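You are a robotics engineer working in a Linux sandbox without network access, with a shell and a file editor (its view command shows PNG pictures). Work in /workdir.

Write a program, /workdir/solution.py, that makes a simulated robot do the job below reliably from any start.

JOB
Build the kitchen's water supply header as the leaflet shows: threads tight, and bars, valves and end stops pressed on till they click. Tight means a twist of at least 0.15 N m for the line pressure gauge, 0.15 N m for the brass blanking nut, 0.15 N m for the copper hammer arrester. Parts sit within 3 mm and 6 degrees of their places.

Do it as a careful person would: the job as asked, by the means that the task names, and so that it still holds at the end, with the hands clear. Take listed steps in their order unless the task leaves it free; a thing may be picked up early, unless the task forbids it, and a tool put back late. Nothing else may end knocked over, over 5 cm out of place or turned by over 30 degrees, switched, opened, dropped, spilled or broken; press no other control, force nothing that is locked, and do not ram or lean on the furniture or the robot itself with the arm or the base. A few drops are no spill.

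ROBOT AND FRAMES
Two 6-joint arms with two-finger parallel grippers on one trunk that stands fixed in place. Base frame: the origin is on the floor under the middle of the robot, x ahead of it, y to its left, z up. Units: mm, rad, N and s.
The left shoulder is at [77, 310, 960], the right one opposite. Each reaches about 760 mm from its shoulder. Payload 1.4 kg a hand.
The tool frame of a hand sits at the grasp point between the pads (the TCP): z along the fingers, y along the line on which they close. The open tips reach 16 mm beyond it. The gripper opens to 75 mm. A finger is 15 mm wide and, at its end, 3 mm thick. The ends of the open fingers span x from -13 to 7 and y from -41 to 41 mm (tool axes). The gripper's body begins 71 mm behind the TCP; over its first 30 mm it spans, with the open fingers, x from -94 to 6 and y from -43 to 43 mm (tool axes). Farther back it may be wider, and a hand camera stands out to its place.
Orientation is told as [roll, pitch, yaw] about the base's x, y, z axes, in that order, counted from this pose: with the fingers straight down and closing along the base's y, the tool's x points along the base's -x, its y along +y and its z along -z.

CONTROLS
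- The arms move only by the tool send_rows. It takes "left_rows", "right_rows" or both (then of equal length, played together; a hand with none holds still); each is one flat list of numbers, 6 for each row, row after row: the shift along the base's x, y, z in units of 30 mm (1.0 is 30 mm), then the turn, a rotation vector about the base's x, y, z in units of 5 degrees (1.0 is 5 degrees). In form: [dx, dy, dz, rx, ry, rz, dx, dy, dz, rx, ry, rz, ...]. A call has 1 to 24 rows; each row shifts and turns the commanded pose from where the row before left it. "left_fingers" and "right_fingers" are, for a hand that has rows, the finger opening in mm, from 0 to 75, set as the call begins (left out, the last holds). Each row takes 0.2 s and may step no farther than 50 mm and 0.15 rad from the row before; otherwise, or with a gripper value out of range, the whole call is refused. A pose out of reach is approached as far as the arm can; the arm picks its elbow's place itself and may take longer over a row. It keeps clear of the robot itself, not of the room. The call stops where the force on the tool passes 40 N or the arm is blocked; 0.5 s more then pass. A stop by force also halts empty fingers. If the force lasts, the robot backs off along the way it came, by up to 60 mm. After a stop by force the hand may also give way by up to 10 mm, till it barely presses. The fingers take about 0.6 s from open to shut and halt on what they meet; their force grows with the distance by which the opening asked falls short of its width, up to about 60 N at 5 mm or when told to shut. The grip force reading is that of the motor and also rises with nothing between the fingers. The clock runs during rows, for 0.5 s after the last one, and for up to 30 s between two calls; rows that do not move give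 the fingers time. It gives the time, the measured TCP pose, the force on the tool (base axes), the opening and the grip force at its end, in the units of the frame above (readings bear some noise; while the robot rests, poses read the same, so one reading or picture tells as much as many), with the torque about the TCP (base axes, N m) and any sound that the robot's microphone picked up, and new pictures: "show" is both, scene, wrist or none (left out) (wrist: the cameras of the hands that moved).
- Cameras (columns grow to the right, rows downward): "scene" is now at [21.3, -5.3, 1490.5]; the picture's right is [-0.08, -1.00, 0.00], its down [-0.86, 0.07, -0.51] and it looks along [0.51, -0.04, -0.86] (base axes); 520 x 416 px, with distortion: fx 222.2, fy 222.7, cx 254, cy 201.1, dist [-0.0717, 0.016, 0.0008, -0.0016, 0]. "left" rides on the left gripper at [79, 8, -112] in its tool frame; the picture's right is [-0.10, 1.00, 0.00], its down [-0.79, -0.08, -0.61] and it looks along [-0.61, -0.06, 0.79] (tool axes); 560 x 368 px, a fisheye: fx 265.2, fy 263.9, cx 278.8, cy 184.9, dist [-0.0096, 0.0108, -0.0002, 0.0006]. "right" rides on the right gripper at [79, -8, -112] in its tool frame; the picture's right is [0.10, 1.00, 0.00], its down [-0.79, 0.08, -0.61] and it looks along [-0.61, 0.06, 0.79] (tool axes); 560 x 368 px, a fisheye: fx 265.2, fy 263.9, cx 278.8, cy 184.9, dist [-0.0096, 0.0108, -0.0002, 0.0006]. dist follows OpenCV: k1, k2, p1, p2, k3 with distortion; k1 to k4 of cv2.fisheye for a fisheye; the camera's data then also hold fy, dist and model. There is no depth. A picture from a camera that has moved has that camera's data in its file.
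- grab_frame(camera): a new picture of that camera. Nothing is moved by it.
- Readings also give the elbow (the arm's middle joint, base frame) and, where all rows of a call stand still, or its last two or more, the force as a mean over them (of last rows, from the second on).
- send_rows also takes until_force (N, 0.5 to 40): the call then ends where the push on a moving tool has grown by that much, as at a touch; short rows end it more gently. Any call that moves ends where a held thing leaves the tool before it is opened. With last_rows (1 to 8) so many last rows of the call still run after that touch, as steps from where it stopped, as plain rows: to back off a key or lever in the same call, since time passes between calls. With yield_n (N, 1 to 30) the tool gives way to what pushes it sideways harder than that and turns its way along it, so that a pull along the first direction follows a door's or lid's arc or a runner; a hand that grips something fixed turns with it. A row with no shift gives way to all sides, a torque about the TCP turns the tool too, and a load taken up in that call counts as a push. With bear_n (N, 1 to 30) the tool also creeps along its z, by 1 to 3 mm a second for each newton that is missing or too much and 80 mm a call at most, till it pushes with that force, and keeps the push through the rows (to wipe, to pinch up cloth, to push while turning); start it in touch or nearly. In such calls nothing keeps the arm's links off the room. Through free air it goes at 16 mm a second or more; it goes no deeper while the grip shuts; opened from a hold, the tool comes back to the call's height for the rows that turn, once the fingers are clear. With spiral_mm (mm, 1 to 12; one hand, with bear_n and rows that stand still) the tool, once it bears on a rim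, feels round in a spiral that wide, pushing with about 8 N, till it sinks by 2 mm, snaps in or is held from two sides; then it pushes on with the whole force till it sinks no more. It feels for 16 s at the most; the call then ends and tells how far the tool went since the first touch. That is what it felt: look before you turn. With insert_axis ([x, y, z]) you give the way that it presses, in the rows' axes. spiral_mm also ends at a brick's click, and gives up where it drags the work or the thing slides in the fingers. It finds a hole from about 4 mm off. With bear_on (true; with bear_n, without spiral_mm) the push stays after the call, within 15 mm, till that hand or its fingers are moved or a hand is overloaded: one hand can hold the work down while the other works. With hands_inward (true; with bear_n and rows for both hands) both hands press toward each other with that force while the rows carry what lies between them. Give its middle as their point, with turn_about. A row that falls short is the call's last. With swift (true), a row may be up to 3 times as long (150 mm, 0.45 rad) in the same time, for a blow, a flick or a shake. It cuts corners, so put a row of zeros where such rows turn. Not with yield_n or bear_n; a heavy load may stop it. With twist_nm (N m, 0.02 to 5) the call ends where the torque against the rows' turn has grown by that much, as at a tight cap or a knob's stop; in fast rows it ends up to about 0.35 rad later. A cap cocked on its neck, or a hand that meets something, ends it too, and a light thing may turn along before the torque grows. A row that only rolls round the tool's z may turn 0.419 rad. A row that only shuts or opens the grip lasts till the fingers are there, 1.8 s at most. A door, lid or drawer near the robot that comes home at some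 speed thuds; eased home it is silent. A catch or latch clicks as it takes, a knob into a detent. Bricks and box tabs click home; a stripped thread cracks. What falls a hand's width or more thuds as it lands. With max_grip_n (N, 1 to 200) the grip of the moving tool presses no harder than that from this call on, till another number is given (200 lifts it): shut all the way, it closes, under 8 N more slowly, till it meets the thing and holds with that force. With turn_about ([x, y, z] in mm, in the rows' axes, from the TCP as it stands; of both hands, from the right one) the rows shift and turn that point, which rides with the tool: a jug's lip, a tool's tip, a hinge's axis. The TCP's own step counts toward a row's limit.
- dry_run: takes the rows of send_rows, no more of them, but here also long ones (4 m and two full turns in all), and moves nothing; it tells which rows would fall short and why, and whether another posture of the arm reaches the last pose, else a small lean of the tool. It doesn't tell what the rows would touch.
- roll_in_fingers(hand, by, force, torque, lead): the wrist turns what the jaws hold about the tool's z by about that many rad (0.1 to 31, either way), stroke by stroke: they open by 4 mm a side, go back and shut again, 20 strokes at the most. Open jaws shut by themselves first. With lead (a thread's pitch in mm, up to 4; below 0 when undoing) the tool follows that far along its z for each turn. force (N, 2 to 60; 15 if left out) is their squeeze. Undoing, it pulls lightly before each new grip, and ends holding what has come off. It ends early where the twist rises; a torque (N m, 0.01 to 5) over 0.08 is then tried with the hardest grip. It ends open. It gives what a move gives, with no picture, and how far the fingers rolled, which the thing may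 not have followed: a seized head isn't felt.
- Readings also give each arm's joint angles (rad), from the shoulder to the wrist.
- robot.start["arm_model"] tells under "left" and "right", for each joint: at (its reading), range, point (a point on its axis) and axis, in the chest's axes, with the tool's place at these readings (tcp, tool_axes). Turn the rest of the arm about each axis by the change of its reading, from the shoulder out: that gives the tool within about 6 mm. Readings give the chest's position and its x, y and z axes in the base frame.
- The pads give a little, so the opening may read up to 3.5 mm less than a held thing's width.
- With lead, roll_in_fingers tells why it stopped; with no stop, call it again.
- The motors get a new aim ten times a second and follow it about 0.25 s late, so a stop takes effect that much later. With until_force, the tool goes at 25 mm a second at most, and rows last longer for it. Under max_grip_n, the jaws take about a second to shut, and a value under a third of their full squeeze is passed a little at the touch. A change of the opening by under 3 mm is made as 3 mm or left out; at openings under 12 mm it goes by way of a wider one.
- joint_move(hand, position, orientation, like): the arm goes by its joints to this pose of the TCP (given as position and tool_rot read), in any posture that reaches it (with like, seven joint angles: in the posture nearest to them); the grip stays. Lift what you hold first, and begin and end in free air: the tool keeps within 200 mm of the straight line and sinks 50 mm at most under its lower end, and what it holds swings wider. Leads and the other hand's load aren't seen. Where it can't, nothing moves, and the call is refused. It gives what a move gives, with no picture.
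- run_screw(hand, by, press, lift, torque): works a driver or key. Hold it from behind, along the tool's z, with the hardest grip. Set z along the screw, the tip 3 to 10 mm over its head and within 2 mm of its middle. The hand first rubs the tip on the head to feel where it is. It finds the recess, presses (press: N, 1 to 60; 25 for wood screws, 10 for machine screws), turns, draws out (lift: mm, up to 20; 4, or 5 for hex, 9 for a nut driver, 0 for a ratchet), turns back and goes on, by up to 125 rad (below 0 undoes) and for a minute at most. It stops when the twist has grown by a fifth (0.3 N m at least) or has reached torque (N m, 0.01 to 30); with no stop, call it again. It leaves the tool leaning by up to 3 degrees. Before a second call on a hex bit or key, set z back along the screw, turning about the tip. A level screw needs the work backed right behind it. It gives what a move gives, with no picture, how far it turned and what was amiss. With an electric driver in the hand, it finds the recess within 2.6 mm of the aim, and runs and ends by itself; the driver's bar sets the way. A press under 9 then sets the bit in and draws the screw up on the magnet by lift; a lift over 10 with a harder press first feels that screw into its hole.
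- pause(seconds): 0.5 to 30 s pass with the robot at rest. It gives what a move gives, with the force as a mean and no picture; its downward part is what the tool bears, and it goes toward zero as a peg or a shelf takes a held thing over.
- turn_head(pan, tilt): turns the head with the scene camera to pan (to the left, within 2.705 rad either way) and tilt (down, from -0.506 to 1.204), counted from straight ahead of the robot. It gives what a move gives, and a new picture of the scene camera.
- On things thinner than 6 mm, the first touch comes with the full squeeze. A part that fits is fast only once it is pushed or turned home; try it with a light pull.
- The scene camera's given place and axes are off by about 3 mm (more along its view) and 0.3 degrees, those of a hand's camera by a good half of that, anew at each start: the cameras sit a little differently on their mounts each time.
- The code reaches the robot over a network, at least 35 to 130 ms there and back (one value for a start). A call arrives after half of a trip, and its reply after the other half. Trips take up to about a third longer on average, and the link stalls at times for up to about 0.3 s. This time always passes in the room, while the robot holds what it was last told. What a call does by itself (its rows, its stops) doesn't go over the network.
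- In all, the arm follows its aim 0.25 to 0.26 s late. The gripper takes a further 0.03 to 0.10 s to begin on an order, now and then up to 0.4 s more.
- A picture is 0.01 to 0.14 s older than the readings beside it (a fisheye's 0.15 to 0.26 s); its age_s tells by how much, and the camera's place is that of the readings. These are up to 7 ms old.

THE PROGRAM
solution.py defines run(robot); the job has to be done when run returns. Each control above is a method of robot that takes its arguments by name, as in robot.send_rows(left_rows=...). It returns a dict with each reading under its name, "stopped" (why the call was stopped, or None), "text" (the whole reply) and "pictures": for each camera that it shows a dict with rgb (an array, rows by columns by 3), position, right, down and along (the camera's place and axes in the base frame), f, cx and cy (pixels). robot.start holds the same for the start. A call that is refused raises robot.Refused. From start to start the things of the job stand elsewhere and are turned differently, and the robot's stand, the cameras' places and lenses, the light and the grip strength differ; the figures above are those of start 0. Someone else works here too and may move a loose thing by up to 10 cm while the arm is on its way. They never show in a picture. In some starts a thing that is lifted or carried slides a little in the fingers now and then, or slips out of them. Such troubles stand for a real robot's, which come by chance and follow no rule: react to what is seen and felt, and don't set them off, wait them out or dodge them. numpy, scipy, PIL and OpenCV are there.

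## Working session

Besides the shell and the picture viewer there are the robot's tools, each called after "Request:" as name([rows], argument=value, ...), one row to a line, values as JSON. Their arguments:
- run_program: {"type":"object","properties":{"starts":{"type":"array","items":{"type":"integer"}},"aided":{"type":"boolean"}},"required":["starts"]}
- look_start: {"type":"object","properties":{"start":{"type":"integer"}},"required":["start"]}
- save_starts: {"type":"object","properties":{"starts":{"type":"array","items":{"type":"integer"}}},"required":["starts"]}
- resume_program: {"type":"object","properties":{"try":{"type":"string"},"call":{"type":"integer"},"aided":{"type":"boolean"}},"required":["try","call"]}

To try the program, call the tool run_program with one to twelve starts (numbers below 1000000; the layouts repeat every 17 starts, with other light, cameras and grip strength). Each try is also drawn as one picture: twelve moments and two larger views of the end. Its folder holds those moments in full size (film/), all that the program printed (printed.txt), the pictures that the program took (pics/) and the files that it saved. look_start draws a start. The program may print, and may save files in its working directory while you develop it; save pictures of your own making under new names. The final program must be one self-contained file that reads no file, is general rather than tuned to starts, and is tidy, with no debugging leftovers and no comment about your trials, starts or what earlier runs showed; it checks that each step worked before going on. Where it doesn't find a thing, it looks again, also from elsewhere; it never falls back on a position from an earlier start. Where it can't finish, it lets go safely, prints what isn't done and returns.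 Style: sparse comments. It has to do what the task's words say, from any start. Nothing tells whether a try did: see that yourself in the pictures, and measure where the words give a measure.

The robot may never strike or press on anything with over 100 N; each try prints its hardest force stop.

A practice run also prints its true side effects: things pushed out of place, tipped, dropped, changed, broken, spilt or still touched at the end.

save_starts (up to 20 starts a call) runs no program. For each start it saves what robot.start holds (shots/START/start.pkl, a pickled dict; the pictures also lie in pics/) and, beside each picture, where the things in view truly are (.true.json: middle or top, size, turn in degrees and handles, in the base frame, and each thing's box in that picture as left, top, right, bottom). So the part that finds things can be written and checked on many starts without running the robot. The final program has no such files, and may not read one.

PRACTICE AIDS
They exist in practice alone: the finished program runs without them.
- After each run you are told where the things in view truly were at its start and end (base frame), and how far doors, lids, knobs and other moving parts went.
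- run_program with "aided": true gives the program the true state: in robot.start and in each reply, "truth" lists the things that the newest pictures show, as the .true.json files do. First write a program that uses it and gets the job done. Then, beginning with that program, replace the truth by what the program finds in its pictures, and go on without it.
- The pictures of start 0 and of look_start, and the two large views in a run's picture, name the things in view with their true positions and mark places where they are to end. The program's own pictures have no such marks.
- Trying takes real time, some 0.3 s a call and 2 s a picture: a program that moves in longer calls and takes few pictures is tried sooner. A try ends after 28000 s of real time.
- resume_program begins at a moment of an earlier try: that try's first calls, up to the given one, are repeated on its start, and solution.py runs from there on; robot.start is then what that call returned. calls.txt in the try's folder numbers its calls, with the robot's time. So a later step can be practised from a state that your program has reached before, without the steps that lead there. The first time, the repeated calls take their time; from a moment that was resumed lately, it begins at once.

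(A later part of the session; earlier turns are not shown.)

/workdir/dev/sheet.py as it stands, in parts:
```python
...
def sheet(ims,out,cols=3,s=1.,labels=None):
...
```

Request:
resume_program(try="010_start3", call=77)

```text
start 3: the program ran to its end; ended at 122 s after 14 calls; force stops 0; side effects: none; picture: runs/011_start3/film.png
truly, at the start (base frame, mm): red test pipe middle [373.0, -213.0, 787.0], turned -92.0 degrees; red test pipe middle [541.0, -220.0, 787.0], turned -92.0 degrees; blue test pipe middle [429.0, -215.0, 787.0], turned -92.0 degrees; blue test pipe middle [597.0, -222.0, 787.0], turned -92.0 degrees; blue test pipe middle [485.0, -217.0, 787.0], turned -92.0 degrees; red header bar middle [470.0, 356.0, 773.0], turned 4.0 degrees; red push-fit valve middle [370.0, -285.0, 779.0], turned -2.0 degrees; brass end stop middle [370.0, 206.0, 763.0], turned -86.0 degrees; red push-fit valve middle [538.0, -292.0, 779.0], turned -2.0 degrees; brass end stop middle [537.0, 219.0, 763.0], turned -86.0 degrees; blue header bar middle [479.0, -355.0, 773.0], turned -2.0 degrees; blue push-fit valve middle [426.0, -287.0, 779.0], turned -2.0 degrees; brass end stop middle [426.0, 211.0, 763.0], turned -86.0 degrees; blue push-fit valve middle [594.0, -294.0, 779.0], turned -2.0 degrees; brass end stop middle [593.0, 223.0, 763.0], turned -86.0 degrees; blue push-fit valve middle [482.0, -289.0, 779.0], turned -2.0 degrees
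truly, at the end (base frame, mm): red test pipe middle [373.0, -213.0, 787.0], turned -92.0 degrees; red test pipe middle [541.0, -220.0, 787.0], turned -92.0 degrees; blue test pipe middle [429.0, -215.0, 787.0], turned -92.0 degrees; blue test pipe middle [597.0, -222.0, 787.0], turned -92.0 degrees; blue test pipe middle [485.0, -217.0, 787.0], turned -92.0 degrees; red header bar middle [588.0, 11.0, 789.0], turned -90.0 degrees; red push-fit valve middle [370.0, -285.0, 779.0], turned -2.0 degrees; brass end stop middle [370.0, 206.0, 763.0], turned -86.0 degrees; red push-fit valve middle [538.0, -292.0, 779.0], turned -2.0 degrees; brass end stop middle [537.0, 219.0, 763.0], turned -86.0 degrees; blue header bar middle [479.0, -355.0, 773.0], turned -2.0 degrees; blue push-fit valve middle [426.0, -287.0, 779.0], turned -2.0 degrees; brass end stop middle [426.0, 211.0, 763.0], turned -86.0 degrees; blue push-fit valve middle [594.0, -294.0, 779.0], turned -2.0 degrees; brass end stop middle [593.0, 223.0, 763.0], turned -86.0 degrees; blue push-fit valve middle [482.0, -289.0, 779.0], turned -2.0 degrees
8 n 78 t 108.1 dq [ 0.1  2.4  2.   2.6  0.4 -0.1] F [-0.5 -0.6  8.5] M [-0.2  0.6  0.3] gap 14.9 55.8
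[ 0.6 -1.1  3.3 -0.2  0.1  0. ]
12 n 79 t 109.5 dq [ 0.2  4.   2.7  6.3  0.5 -0.1] F [ 0.3  0.4 11.9] M [-0.4  1.8 -0.3] gap 14.9 55.5
[ 0.8 -1.2  3.2 -0.3 -0.1 -0. ]
16 n 80 t 110.9 dq [ 0.1  5.5  3.8  8.9  0.5 -0.1] F [-2.1  1.8 13.8] M [-1.1 -0.2  0.2] gap 14.9 56.3
[-0.1 -0.6  2.7 -0.1  0.1 -0. ]
20 n 81 t 112.3 dq [ 0.1  7.   4.8 12.2  0.6 -0.1] F [ 0.1  1.1 16.6] M [-0.9 -0.5  0.1] gap 14.9 55.9
[ 0.  -0.9  2.1 -0.2  0.1 -0. ]
  #82  ['heard: snap']
24 n 82 t 113.7 dq [ 0.3  8.6  5.2 15.7  0.8 -0. ] F [ 2.7 -1.  21.8] M [-0.1  1.1 -0.2] gap 14.9 55.9
[-2.  -0.  -0.4 -0.1  0.3 -0.2]
  seen red bar changed [ 0.5 -0.1 -0.3  0.1  0.8 -0.1] q 65 off [-0.8  0.2  1.5  0.   0.8 -0. ]
0 n 85 t 117.0 dq [ 0.2 -1.5 -0.9 -3.4  0.  -0.3] F [ 7.9 -2.3 -5.8] M [-0.2  0.5 -0.3] gap 14.9 55.9
[ 1.2 -1.1  5.3 -0.4 -0.2  0.2]
pull n 86 t 118.2 dq [ 0.1 -1.9 -1.7 -5.3 -0.2 -0.2] F [-7.4  5.4 -2.8] M [-1.2  2.  -0.9] gap 14.9 55.2
[ 0.7 -0.5  3.4 -0.3 -0.2  0.2]
neutral n 87 t 119.3 dq [ 0.1  0.9 -0.3  0.5 -0.  -0.2] F [0.9 0.7 2.9] M [ 0.1  2.5 -1.5] gap 14.9 55.7
[ 0.8 -0.8  3.2 -0.4 -0.3  0.2]
open n 88 t 120.3 dq [ 0.1  0.9 -0.8  0.7  0.1 -0.2] F [0.4 0.2 0.9] M [ 0.3  0.3 -0.1] gap 35.9 0.0
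[-2.1  1.  -2.7  0.2  0.3 -0. ]
  seen red bar changed [-1.4  0.6 -1.7  0.5  0.8 -0.3] q 70 off [-0.6 -0.1  1.6  0.1  0.5 -0.1]
== checkpoint bar1 at call 91 t=122.2
```

```bash
cd /workdir; ls runs runs/011_start3
cd dev; python3 -c "
from sheet import *
import glob
sheet([cv2.imread(f) for f in sorted(glob.glob('../runs/011_start3/ov_*'))][-2:],'../v/a.png',2,.8)"
```

```text
runs:
002_start0
003_start0
004_start0
004_start14
005_start0
006_start3
007_start3
008_start3
009_start3
009_start8
010_start3
011_start3

runs/011_start3:
calls.pkl
calls.txt
ck_bar1.pkl
film
film.png
ov_084_left.png
ov_084_right.png
ov_091_left.png
ov_091_right.png
pics
printed.txt
solution.py
```

View /workdir/v/a.png

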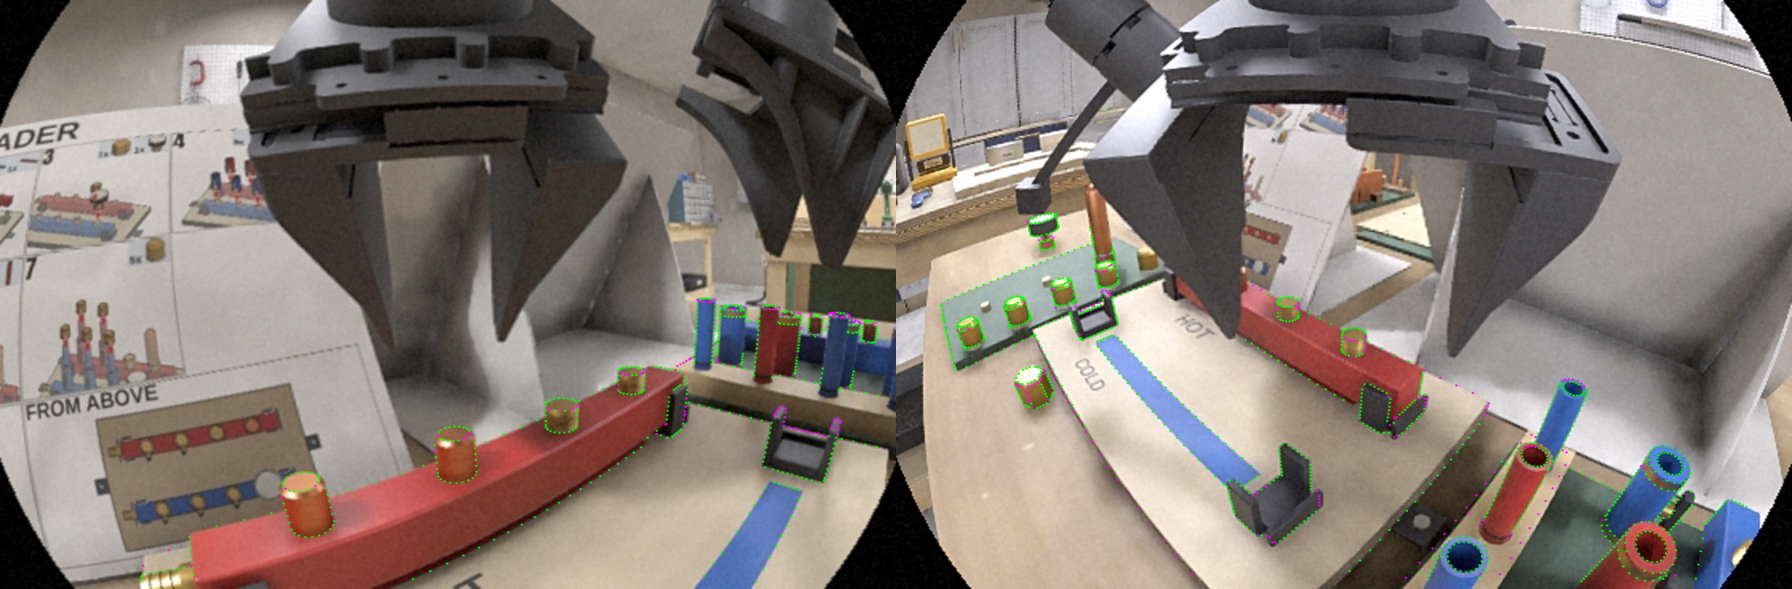

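```bash
cd /workdir; ls; ls src dev runs; wc -l src/*.py dev/*.py
```

```text
dev
pics
runs
shots
solution.py
src
start0
up.py
v
dev:
__pycache__
ba.py
cam.py
core.py
ex.py
harness.py
jl.py
kfit.py
kin.py
sfm.py
sheet.py
t1.py
world.py

runs:
002_start0
003_start0
004_start0
004_start14
005_start0
006_start3
007_start3
008_start3
009_start3
009_start8
010_start3
011_start3

src:
a_base.py
b_shapes.py
c_world.py
d_arm.py
  201 src/a_base.py
  243 src/b_shapes.py
  345 src/c_world.py
  291 src/d_arm.py
   54 dev/ba.py
   36 dev/cam.py
   15 dev/core.py
   29 dev/ex.py
   79 dev/harness.py
   17 dev/jl.py
   49 dev/kfit.py
   28 dev/kin.py
   62 dev/sfm.py
   20 dev/sheet.py
   53 dev/t1.py
   30 dev/world.py
 1552 total
```

```bash
cd /workdir; cat src/a_base.py src/b_shapes.py
```

```text
import copy
import itertools

import cv2
import numpy as np
from numpy.linalg import norm
from scipy.spatial import ConvexHull
from scipy.spatial.transform import Rotation

DEG = np.pi / 180
EX, EY, EZ = np.eye(3)
FINGERS_DOWN = np.diag([-1.0, 1.0, -1.0])


# ---------------------------------------------------------------- geometry

def unit(v):
    v = np.asarray(v, float)
    return v / (norm(v, axis=-1, keepdims=True) + 1e-12)


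def cross(a, b):
    a, b = np.asarray(a, float), np.asarray(b, float)
    return a[..., [1, 2, 0]] * b[..., [2, 0, 1]] - a[..., [2, 0, 1]] * b[..., [1, 2, 0]]


def skew(v):
    return np.array([[0, -v[2], v[1]], [v[2], 0, -v[0]], [-v[1], v[0], 0.0]])


def rot(w):
    return cv2.Rodrigues(np.array(w, float))[0]


def rotvec(R):
    return Rotation.from_matrix(R).as_rotvec()


def pose(p=(0, 0, 0), R=None):
    T = np.eye(4)
    T[:3, 3] = p
    if R is not None:
        T[:3, :3] = R
    return T


def inverse(T):
    return pose(-T[:3, :3].T @ T[:3, 3], T[:3, :3].T)


def apply(T, points):
    return np.asarray(points, float) @ T[:3, :3].T + T[:3, 3]


def nudged(T, step):
    return pose(T[:3, 3] + step[:3], rot(step[3:]) @ T[:3, :3])


def shifted(T, shift):
    return pose(T[:3, 3] + shift, T[:3, :3])


def difference(A, B):
    return np.r_[A[:3, 3] - B[:3, 3], rotvec(A[:3, :3] @ B[:3, :3].T)]


def lever(arm):
    """Carries a small shift and turn over to a point that lies `arm` away."""
    M = np.eye(6)
    M[:3, 3:] = -skew(arm)
    return M


def both(R):
    return np.kron(np.eye(2), R)


def upright(p, yaw=0.0):
    return pose(p, rot(EZ * yaw))


def heading(v):
    return np.arctan2(v[1], v[0])


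def wrap(angle, period=2 * np.pi):
    return (angle + period / 2) % period - period / 2


def angle_between(a, b):
    return np.arctan2(norm(cross(a, b)), np.dot(a, b))


def turn_onto(a, b):
    return rot(unit(cross(a, b)) * angle_between(a, b))


def tool_pose(p, yaw, tilt):
    return pose(p, rot(EZ * yaw) @ rot(-EY * tilt) @ FINGERS_DOWN)


def nearest_rotation(M):
    u, _, v = np.linalg.svd(np.array(M, float))
    return u @ v


class Lens:
    def __init__(self, picture):
        self.f = np.array([picture["f"], picture.get("fy", picture["f"])])
        self.c = np.array([picture["cx"], picture["cy"]])
        self.k = np.r_[picture.get("dist", []), np.zeros(5)]
        self.fisheye = picture.get("model") == "fisheye"

    def project(self, X):
        k = self.k
        if self.fisheye:
            r = np.hypot(X[..., 0], X[..., 1]) + 1e-9
            t = np.arctan2(r, X[..., 2])
            s = t * t
            t = t * (1 + s * (k[0] + s * (k[1] + s * (k[2] + s * k[3]))))
            return X[..., :2] * (t / r)[..., None] * self.f + self.c
        z = np.maximum(X[..., 2], 1e-3)
        x, y = np.clip(X[..., 0] / z, -2, 2), np.clip(X[..., 1] / z, -2, 2)
        s = x * x + y * y
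        g = 1 + s * (k[0] + s * (k[1] + s * k[4]))
        return np.stack([x * g + 2 * k[2] * x * y + k[3] * (s + 2 * x * x),
                         y * g + 2 * k[3] * x * y + k[2] * (s + 2 * y * y)], -1) * self.f + self.c

    def rays(self, uv):
        m = (uv - self.c) / self.f
        for _ in range(8):
            if self.fisheye:
                t = norm(m, axis=-1, keepdims=True) + 1e-9
                X = np.concatenate([m * np.sin(t) / t, np.cos(t)], -1)
            else:
                X = np.concatenate([m, np.ones_like(m[..., :1])], -1)
            m = m + (uv - self.project(X)) / self.f
        return unit(X)

    def slopes(self, X):
        return np.stack([self.project(X + 0.05 * e) - self.project(X - 0.05 * e) for e in np.eye(3)], -1) * 10


def camera_pose(picture):
    axes = np.array([picture["right"], picture["down"], picture["along"]], float).T
    return pose(picture["position"], nearest_rotation(axes))


class Chain:
    """Kinematics of one arm: a swivel, three parallel hinges, the wrist's yaw and its roll."""

    JOINTS = [0, 1, 3, 4, 5, 6]
    SQUARE = np.array([0, 90, 90, 0, 90, 0]) * DEG
    LINK_WEIGHTS = np.array([11.8, 9.8, 3.9, 3.9, 6.9])

    def __init__(self, start, side):
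        model = start["arm_model"][side]
        chest = np.array(start["chest position"], float)
        self.zero = self.start_q = np.array(model["at"])[self.JOINTS]
        self.low, self.high = np.array(model["range"])[self.JOINTS].T
        self.points = np.array(model["point"])[self.JOINTS] + chest
        self.axes = unit(np.array(model["axis"])[self.JOINTS])
        self.tool = self.start_tool = pose(model["tcp"] + chest, nearest_rotation(np.array(model["tool_axes"]).T))
        tool, J, p = self.forward(self.SQUARE)
        p[:, 1], p[5, 0] = p[0, 1], p[3, 0]
        self.zero, self.points, self.axes = self.SQUARE, p, np.round(J[3:].T)
        self.tool = pose([tool[0, 3], p[0, 1], tool[2, 3]], FINGERS_DOWN)

    def forward(self, q):
        R, t = np.eye(3), np.zeros(3)
        points, axes = np.empty((6, 3)), np.empty((6, 3))
        for i in range(6):
            points[i], axes[i] = R @ self.points[i] + t, R @ self.axes[i]
            Q = rot(axes[i] * (q[i] - self.zero[i]))
            R, t = Q @ R, Q @ (t - points[i]) + points[i]
        T = pose(t, R) @ self.tool
        return T, np.vstack([cross(axes, T[:3, 3] - points).T, axes.T]), points

    def gravity(self, q):
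        T, J, p = self.forward(q)
        centres = np.vstack([(p[1:4] + p[2:5]) / 2, p[5], apply(T, [-35, 0, -95])])
        moments = cross(centres[None] - p[:, None], -EZ) * self.LINK_WEIGHTS[None, :, None] / 1000
        return np.triu(np.einsum("ijk,ki->ij", moments, J[3:]), -1).sum(1)

    def solve(self, T):
        """Joint angles for one tool pose or many; the elbow is straight where a pose is too far off."""
        p = self.points
        R = T[..., :3, :3] @ FINGERS_DOWN
        wrist = T[..., :3, 3] + R @ ([p[3, 0], p[3, 1], p[4, 2]] - self.tool[:3, 3]) - p[0]
        swivel = np.arctan2(wrist[..., 1], wrist[..., 0])
        c, s = np.cos(swivel)[..., None], np.sin(swivel)[..., None]
        ahead, aside = c * R[..., 0, :] + s * R[..., 1, :], c * R[..., 1, :] - s * R[..., 0, :]
        pitch = np.arctan2(ahead[..., 2], R[..., 2, 2])
        shoulder, upper, fore, neck = (p[i, 0] - p[j, 0] - 1j * (p[i, 2] - p[j, 2]) for i, j in ((1, 0), (2, 1), (3, 2), (4, 3)))
        span = norm(wrist[..., :2], axis=-1) - 1j * wrist[..., 2] - shoulder - 1j * neck.imag * np.exp(1j * pitch)
        elbow = np.arccos(np.clip((abs(span) ** 2 - abs(upper) ** 2 - abs(fore) ** 2) / (2 * abs(upper * fore)), -1, 1))
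        second = elbow - np.angle(fore / upper)
        first = np.angle(span / (upper + fore * np.exp(1j * second)))
        turns = [swivel, first, second, wrap(pitch - first - second),
                 -np.arcsin(np.clip(aside[..., 2], -1, 1)), np.arctan2(aside[..., 0], aside[..., 1])]
        return self.SQUARE + np.stack(turns, -1) * self.axes.sum(1)
# ---------------------------------------------------------------- shapes of the things

PAINTS = {
    "red": (165, 42, 38), "blue": (42, 76, 160), "green": (66, 88, 68), "wood": (175, 148, 112),
    "black": (36, 35, 36), "brass": (160, 115, 42), "copper": (150, 75, 35), "white": (205, 203, 200),
    "red bore": (70, 14, 12), "blue bore": (14, 26, 70), "grey": (130, 130, 125), "bench": (155, 122, 85),
}
PAINT = {name: i for i, name in enumerate(PAINTS)}
METAL = np.isin(list(PAINTS), ["brass", "copper", "grey"])
ALONG_X = pose(R=rot(EY * np.pi / 2))
RING = np.array([rot(EZ * i * np.pi / 10)[:, 0] for i in range(20)])


def colour_features(rgb):
    r, g, b = np.moveaxis(np.log(np.asarray(rgb, np.float32) + 14), -1, 0)
    return np.stack([r - g, b - g, 0.15 * (r + g + b)], -1)


TINTS = colour_features(list(PAINTS.values()))


class Shape:
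    """Convex solids, with points on their edges and on the axes of their round faces."""

    def __init__(self):
        self.solids, self.edges, self.barrels, self.parts, self.balls = [], [], [], [], []

    def solid(self, corners, paint):
        planes = ConvexHull(corners).equations
        planes = planes[np.unique(np.round(planes, 3), axis=0, return_index=True)[1]]
        middle = (corners.min(0) + corners.max(0)) / 2
        self.solids.append((planes, PAINT[paint], middle, norm(corners - middle, axis=1).max()))
        self.parts.append(corners)

    def line(self, a, b, spacing=3.0):
        a, b = np.array(a, float), np.array(b, float)
        length = norm(b - a)
        if length > 3.5:
            count = int(np.clip(length / spacing - 0.2, 1, 24))
            self.edges += [np.r_[a + (b - a) * (i + 1) / (count + 1), unit(b - a)] for i in range(count)]

    def prism(self, outline, z0, z1, paint, inset=1.0):
        low, high = (np.c_[outline * k, np.full(len(outline), z)] for k, z in ((1, z0), (inset, z1)))
        self.solid(np.vstack([low, high]), paint)
        for i in range(len(outline)):
            self.line(high[i - 1], high[i])
            self.line(low[i], high[i])
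            if z1 - z0 > 3:
                self.line(low[i - 1], low[i])

    def box(self, x, y, z, paint):
        self.prism(np.array([[x[0], y[0]], [x[1], y[0]], [x[1], y[1]], [x[0], y[1]]], float), *z, paint)

    def hexagon(self, flats, z0, z1, paint, inset=1.0):
        a = (np.arange(6) + 0.5) * np.pi / 3
        self.prism(np.c_[np.cos(a), np.sin(a)] * flats / np.sqrt(3), z0, z1, paint, inset)

    def lathe(self, profile, paint, frame=np.eye(4), rims=None):
        self.solid(apply(frame, np.vstack([RING * r + EZ * z for z, r in profile])), paint)
        for i in range(len(profile)) if rims is None else rims:
            z, r = profile[i]
            self.edges += list(np.c_[apply(frame, RING * r + EZ * z), cross(EZ, RING) @ frame[:3, :3].T])
        for (z0, r0), (z1, r1) in zip(profile, profile[1:]):
            if r0 == r1 and z1 - z0 > 3:
                count = int(np.clip((z1 - z0) / 3 - 0.2, 1, 20))
                self.barrels += [np.r_[apply(frame, EZ * z), frame[:3, 2], r0]
                                 for z in np.linspace(z0, z1, count + 2)[1:-1]]

    def done(self):
        self.edges, self.barrels = np.reshape(self.edges, (-1, 6)), np.reshape(self.barrels, (-1, 7))
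        self.corners = np.vstack(self.parts)
        self.skin = self.edges[np.unique(np.round(self.edges[:, :3] / 6), axis=0, return_index=True)[1], :3]
        self.middle = (self.corners.min(0) + self.corners.max(0)) / 2
        self.reach = norm(self.corners - self.middle, axis=1).max()
        return self

    def outline(self, eye):
        centre, axis, radius = self.barrels[:, :3], self.barrels[:, 3:6], self.barrels[:, 6:]
        toward = eye - centre
        toward -= axis * (toward * axis).sum(1, keepdims=True)
        sine = np.minimum(radius / (norm(toward, axis=1, keepdims=True) + 1e-9), 1)
        front, side = unit(toward) * sine * radius, cross(axis, unit(toward)) * np.sqrt(1 - sine ** 2) * radius
        edges = [self.edges, np.c_[centre + front + side, axis], np.c_[centre + front - side, axis]]
        for centre, radius in self.balls:
            sine, facing = min(radius / norm(eye - centre), 1), turn_onto(EZ, eye - centre)
            rim = (RING * np.sqrt(1 - sine ** 2) + EZ * sine) * radius
            edges.append(np.c_[centre + rim @ facing.T, cross(EZ, RING) @ facing.T])
        edges = np.vstack(edges)
        return edges[:, :3], edges[:, 3:]

    def cast(self, eye, rays):
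        depth, paint = np.full(len(rays), np.inf), np.full(len(rays), -1)
        for planes, colour, middle, reach in self.solids:
            toward = middle - eye
            near = np.flatnonzero(rays @ toward > np.sqrt(max(toward @ toward - reach ** 2, 0)) - 1e-6
                                  if toward @ toward > reach ** 2 else np.ones(len(rays)))
            if len(near):
                closing = rays[near] @ planes[:, :3].T
                t = -(planes[:, :3] @ eye + planes[:, 3]) / np.where(closing == 0, 1e-12, closing)
                enter, leave = np.where(closing < 0, t, 0).max(1), np.where(closing >= 0, t, np.inf).min(1)
                hit = (enter < leave) & (enter < depth[near])
                depth[near[hit]], paint[near[hit]] = enter[hit], colour
        return depth, paint

    def distance(self, points):
        return np.min([(points @ planes[:, :3].T + planes[:, 3]).max(1) for planes, *_ in self.solids], 0)


D = dict(bx=105, by=170, bt=16, sx=50, sw=10, sl=100, cx=50, wi=14.5, wo=18.5, w0=113, w1=131, wh=32, fh=6, e0=136, e1=139, eh=17,
         ew=14.5, bl=135, bw=14, bh=28, p0=-90, p1=-30, p2=30, p3=90, sr=7.5, sh=46, tr=8, th=40, ir=8, il=157, vr=13, vh=58, vb=8,
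         v0=1.5, v1=6, v2=52, v3=56.5, l0=20, l1=25, lw=3, lz0=14, lz1=44, pr=8, ph=75, pb=6, er=12, eh2=26, ec=23.5, et=9.5, eg=2,
         nf=25, nh=25, nc=23, gr=24, g0=35, g1=55, gd=22, gf=22, gh=16, ar=12, ah=100, af=24, az=14, tx=145, ty=72, ux=145, uy=92)


D.update(wi=14.8,wo=18.8,w0=112.6,w1=130.2,wh=30.5,fh=6.5,e0=135.3,e1=139,eh=15.7,ew=14.8,bl=134.6,bw=13.5,bh=27.8,sr=7.6,sh=45.8,tr=7.7,th=39.5,ir=7.5,il=156.5,vb=7.7,l0=19,pr=7.8,pb=5.6,er=12.3,ec=23,eg=3.4)


D.update(wh=29.8,fh=6.8,eh=14,ew=15.6,bl=134.5,bw=13.4,tr=7.5,th=39.2,ir=7.1,l0=18.5,l1=24.8,lz0=13.6,lz1=44.3,eg=4,ec=22.8,sr=7.7,bt=16.5,p0=-90,p1=-30,p2=30,p3=90)


D.update(nf=25.1,nh=23,nc=21,gr=24.6,g0=27.8,g1=48.1,gd=22.2,gf=25,gh=14,ah=102.3,ar=12.2,af=25,az=15,tx=140,ty=90,ux=140,uy=90,kx=132.2,ky=15.3,kz=20)


def board_shape():
    s = Shape()
    s.box((-D['bx'], D['bx']), (-D['by'], D['by']), (-D['bt'], 0), "wood")
    for side, paint in ((1, "red"), (-1, "blue")):
        s.box((side * D['sx'] - D['sw'], side * D['sx'] + D['sw']), (-D['sl'], D['sl']), (0, 0.2), paint)
        x = side * D['cx']
        for end in (1, -1):
            for wall in (1, -1):
                s.box((x + wall * D['wi'], x + wall * D['wo']), (end * D['w0'], end * D['w1']), (0, D['wh']), "black")
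            s.box((x - D['wi'], x + D['wi']), (end * D['w0'], end * D['e0']), (0, D['fh']), "black")
            s.box((x - D['ew'], x + D['ew']), (end * D['e0'], end * D['e1']), (0, D['eh']), "black")
    return s.done()


def bar_shape(paint, threads):
    s = Shape()
    s.box((-D['bl'], D['bl']), (-D['bw'], D['bw']), (0, D['bh']), paint)
    s.lathe([(-D['il'], D['ir']), (-D['bl'], D['ir'])], "brass", shifted(ALONG_X, EZ * D['bh'] / 2))
    for i in range(4):
        at = pose(EX * D['p%d' % i])
        if i in threads:
            s.lathe([(D['bh'], D['tr']), (D['th'], D['tr'])], "brass", at)
        else:
            s.lathe([(D['bh'], D['sr']), (D['sh'] - 1.5, D['sr']), (D['sh'], D['sr'] - 1.5)], "copper", at, rims=(0, 2))
    return s.done()


def valve_shape(paint):
    s = Shape()
    r = D['vr']
    s.lathe([(0, r), (D['vh'], r)], paint)
    s.lathe([(D['v0'], r + 0.1), (D['v1'], r + 0.1)], "brass", rims=(1,))
    s.lathe([(D['v2'], r + 0.1), (D['v3'], r + 0.1)], "brass", rims=(0,))
    s.lathe([(-0.1, D['vb']), (0, D['vb'])], paint + " bore", rims=(0,))
    s.lathe([(D['vh'], D['vb']), (D['vh'] + 0.1, D['vb'])], paint + " bore", rims=(1,))
    s.lathe([(r - 1, 3.5), (D['l0'], 3.5)], "brass", shifted(ALONG_X, EZ * (D['lz0'] + D['lz1']) / 2), rims=())
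    s.box((D['l0'], D['l1']), (-D['lw'], D['lw']), (D['lz0'], D['lz1']), "black")
    return s.done()


def pipe_shape(paint):
    s = Shape()
    s.lathe([(0, D['pr']), (D['ph'], D['pr'])], paint)
    s.lathe([(-0.1, D['pb']), (0, D['pb'])], paint + " bore", rims=(0,))
    s.lathe([(D['ph'], D['pb']), (D['ph'] + 0.1, D['pb'])], paint + " bore", rims=(1,))
    return s.done()


def stop_shape():
    s = Shape()
    s.lathe([(0, 12.5), (D['eg'], 12.5)], "grey", rims=(0,))
    s.lathe([(D['eg'], D['er']), (D['ec'], D['er']), (D['eh2'], D['et'])], "brass")
    return s.done()


def nut_shape():
    s = Shape()
    s.hexagon(D['nf'], 0, D['nc'], "brass")
    s.hexagon(D['nf'], D['nc'], D['nh'], "brass", inset=0.85)
    return s.done()


def gauge_shape():
    s = Shape()
    s.hexagon(D['gf'], 0, D['gh'], "brass")
    s.lathe([(D['gh'], 5), (D['g0'], 5)], "brass", rims=())
    s.lathe([(D['g0'], D['gr']), (D['g1'], D['gr'])], "black")
    s.lathe([(D['g1'], D['gd']), (D['g1'] + 0.2, D['gd'])], "white", rims=(1,))
    return s.done()


def arrester_shape():
    s = Shape()
    r, top = D['ar'], D['ah']
    s.hexagon(D['af'], 0, D['az'], "brass")
    dome = [(top - r + r * np.sin(a), r * np.cos(a)) for a in np.radians([0, 25, 50, 75])]
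    s.lathe([(D['az'], r)] + dome, "copper", rims=(0,))
    s.balls.append((EZ * (top - r), r))
    return s.done()


def tray_shape(half_length, half_width):
    s = Shape()
    s.box((-half_length, half_length), (-half_width, half_width), (-10, 0), "green")
    return s.done()


def rack_shape():
    s = Shape()
    s.box((-D['kx'], D['kx']), (-D['ky'], D['ky']), (0, D['kz']), "wood")
    return s.done()


D.update(fx=5, fz=17, ft=2.5, fm=6.5, fk=-10, fo=18, fb=-12, fz2=17, fc=-42, fi=0.0, fj=0.0)


def finger_shape(side):
    s = Shape()
    flip = np.array([1, side, 1.0])
    tip = np.array([[D['fx'], 0, D['fz']], [D['fx'], D['ft'], D['fz']], [D['fb'], D['fj'], D['fz2']], [D['fb'], D['ft'], D['fz2']]])
    knee = np.array([[6, 0, D['fk']], [6, D['fm'], D['fk']], [-30, 1, D['fk']], [-30, 5, D['fk']]])
    waist = np.array([[6, 2, -40], [6, D['fo'], -40], [-52, 2, -40], [-52, 14, -40]])
    s.solid(np.vstack([tip, knee]) * flip, "black")
    s.solid(np.vstack([knee, waist]) * flip, "black")
    for a, b in ((tip[1], knee[1]), (knee[1], waist[1]), (tip[2], [D['fc'], D['fi'], -25])):
        s.line(a * flip, b * flip, 2.0)
    s.edges += [np.r_[(tip[0] + tip[1]) / 2 * flip + k * EY, EY] for k in (-0.5, -0.2, 0.2, 0.5)]
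    return s.done()


def hand_shape(gap):
    """The hand with some room to spare, for what it hides in a picture."""
    s = Shape()
    for side in (1, -1):
        y = gap / 2
        tip = [[x, y + t, 19] for x in (6, -13) for t in (-0.8, 3.5)]
        root = [[x, y + t, z] for x in (10, -72) for t in (-0.8, 30) for z in (-50, -72)]
        s.solid(np.array(tip + root) * [1, side, 1], "black")
    s.solid(np.array(list(itertools.product((12, -94), (-50, 50), (-62, -160)))), "black")
    return s.done()
```

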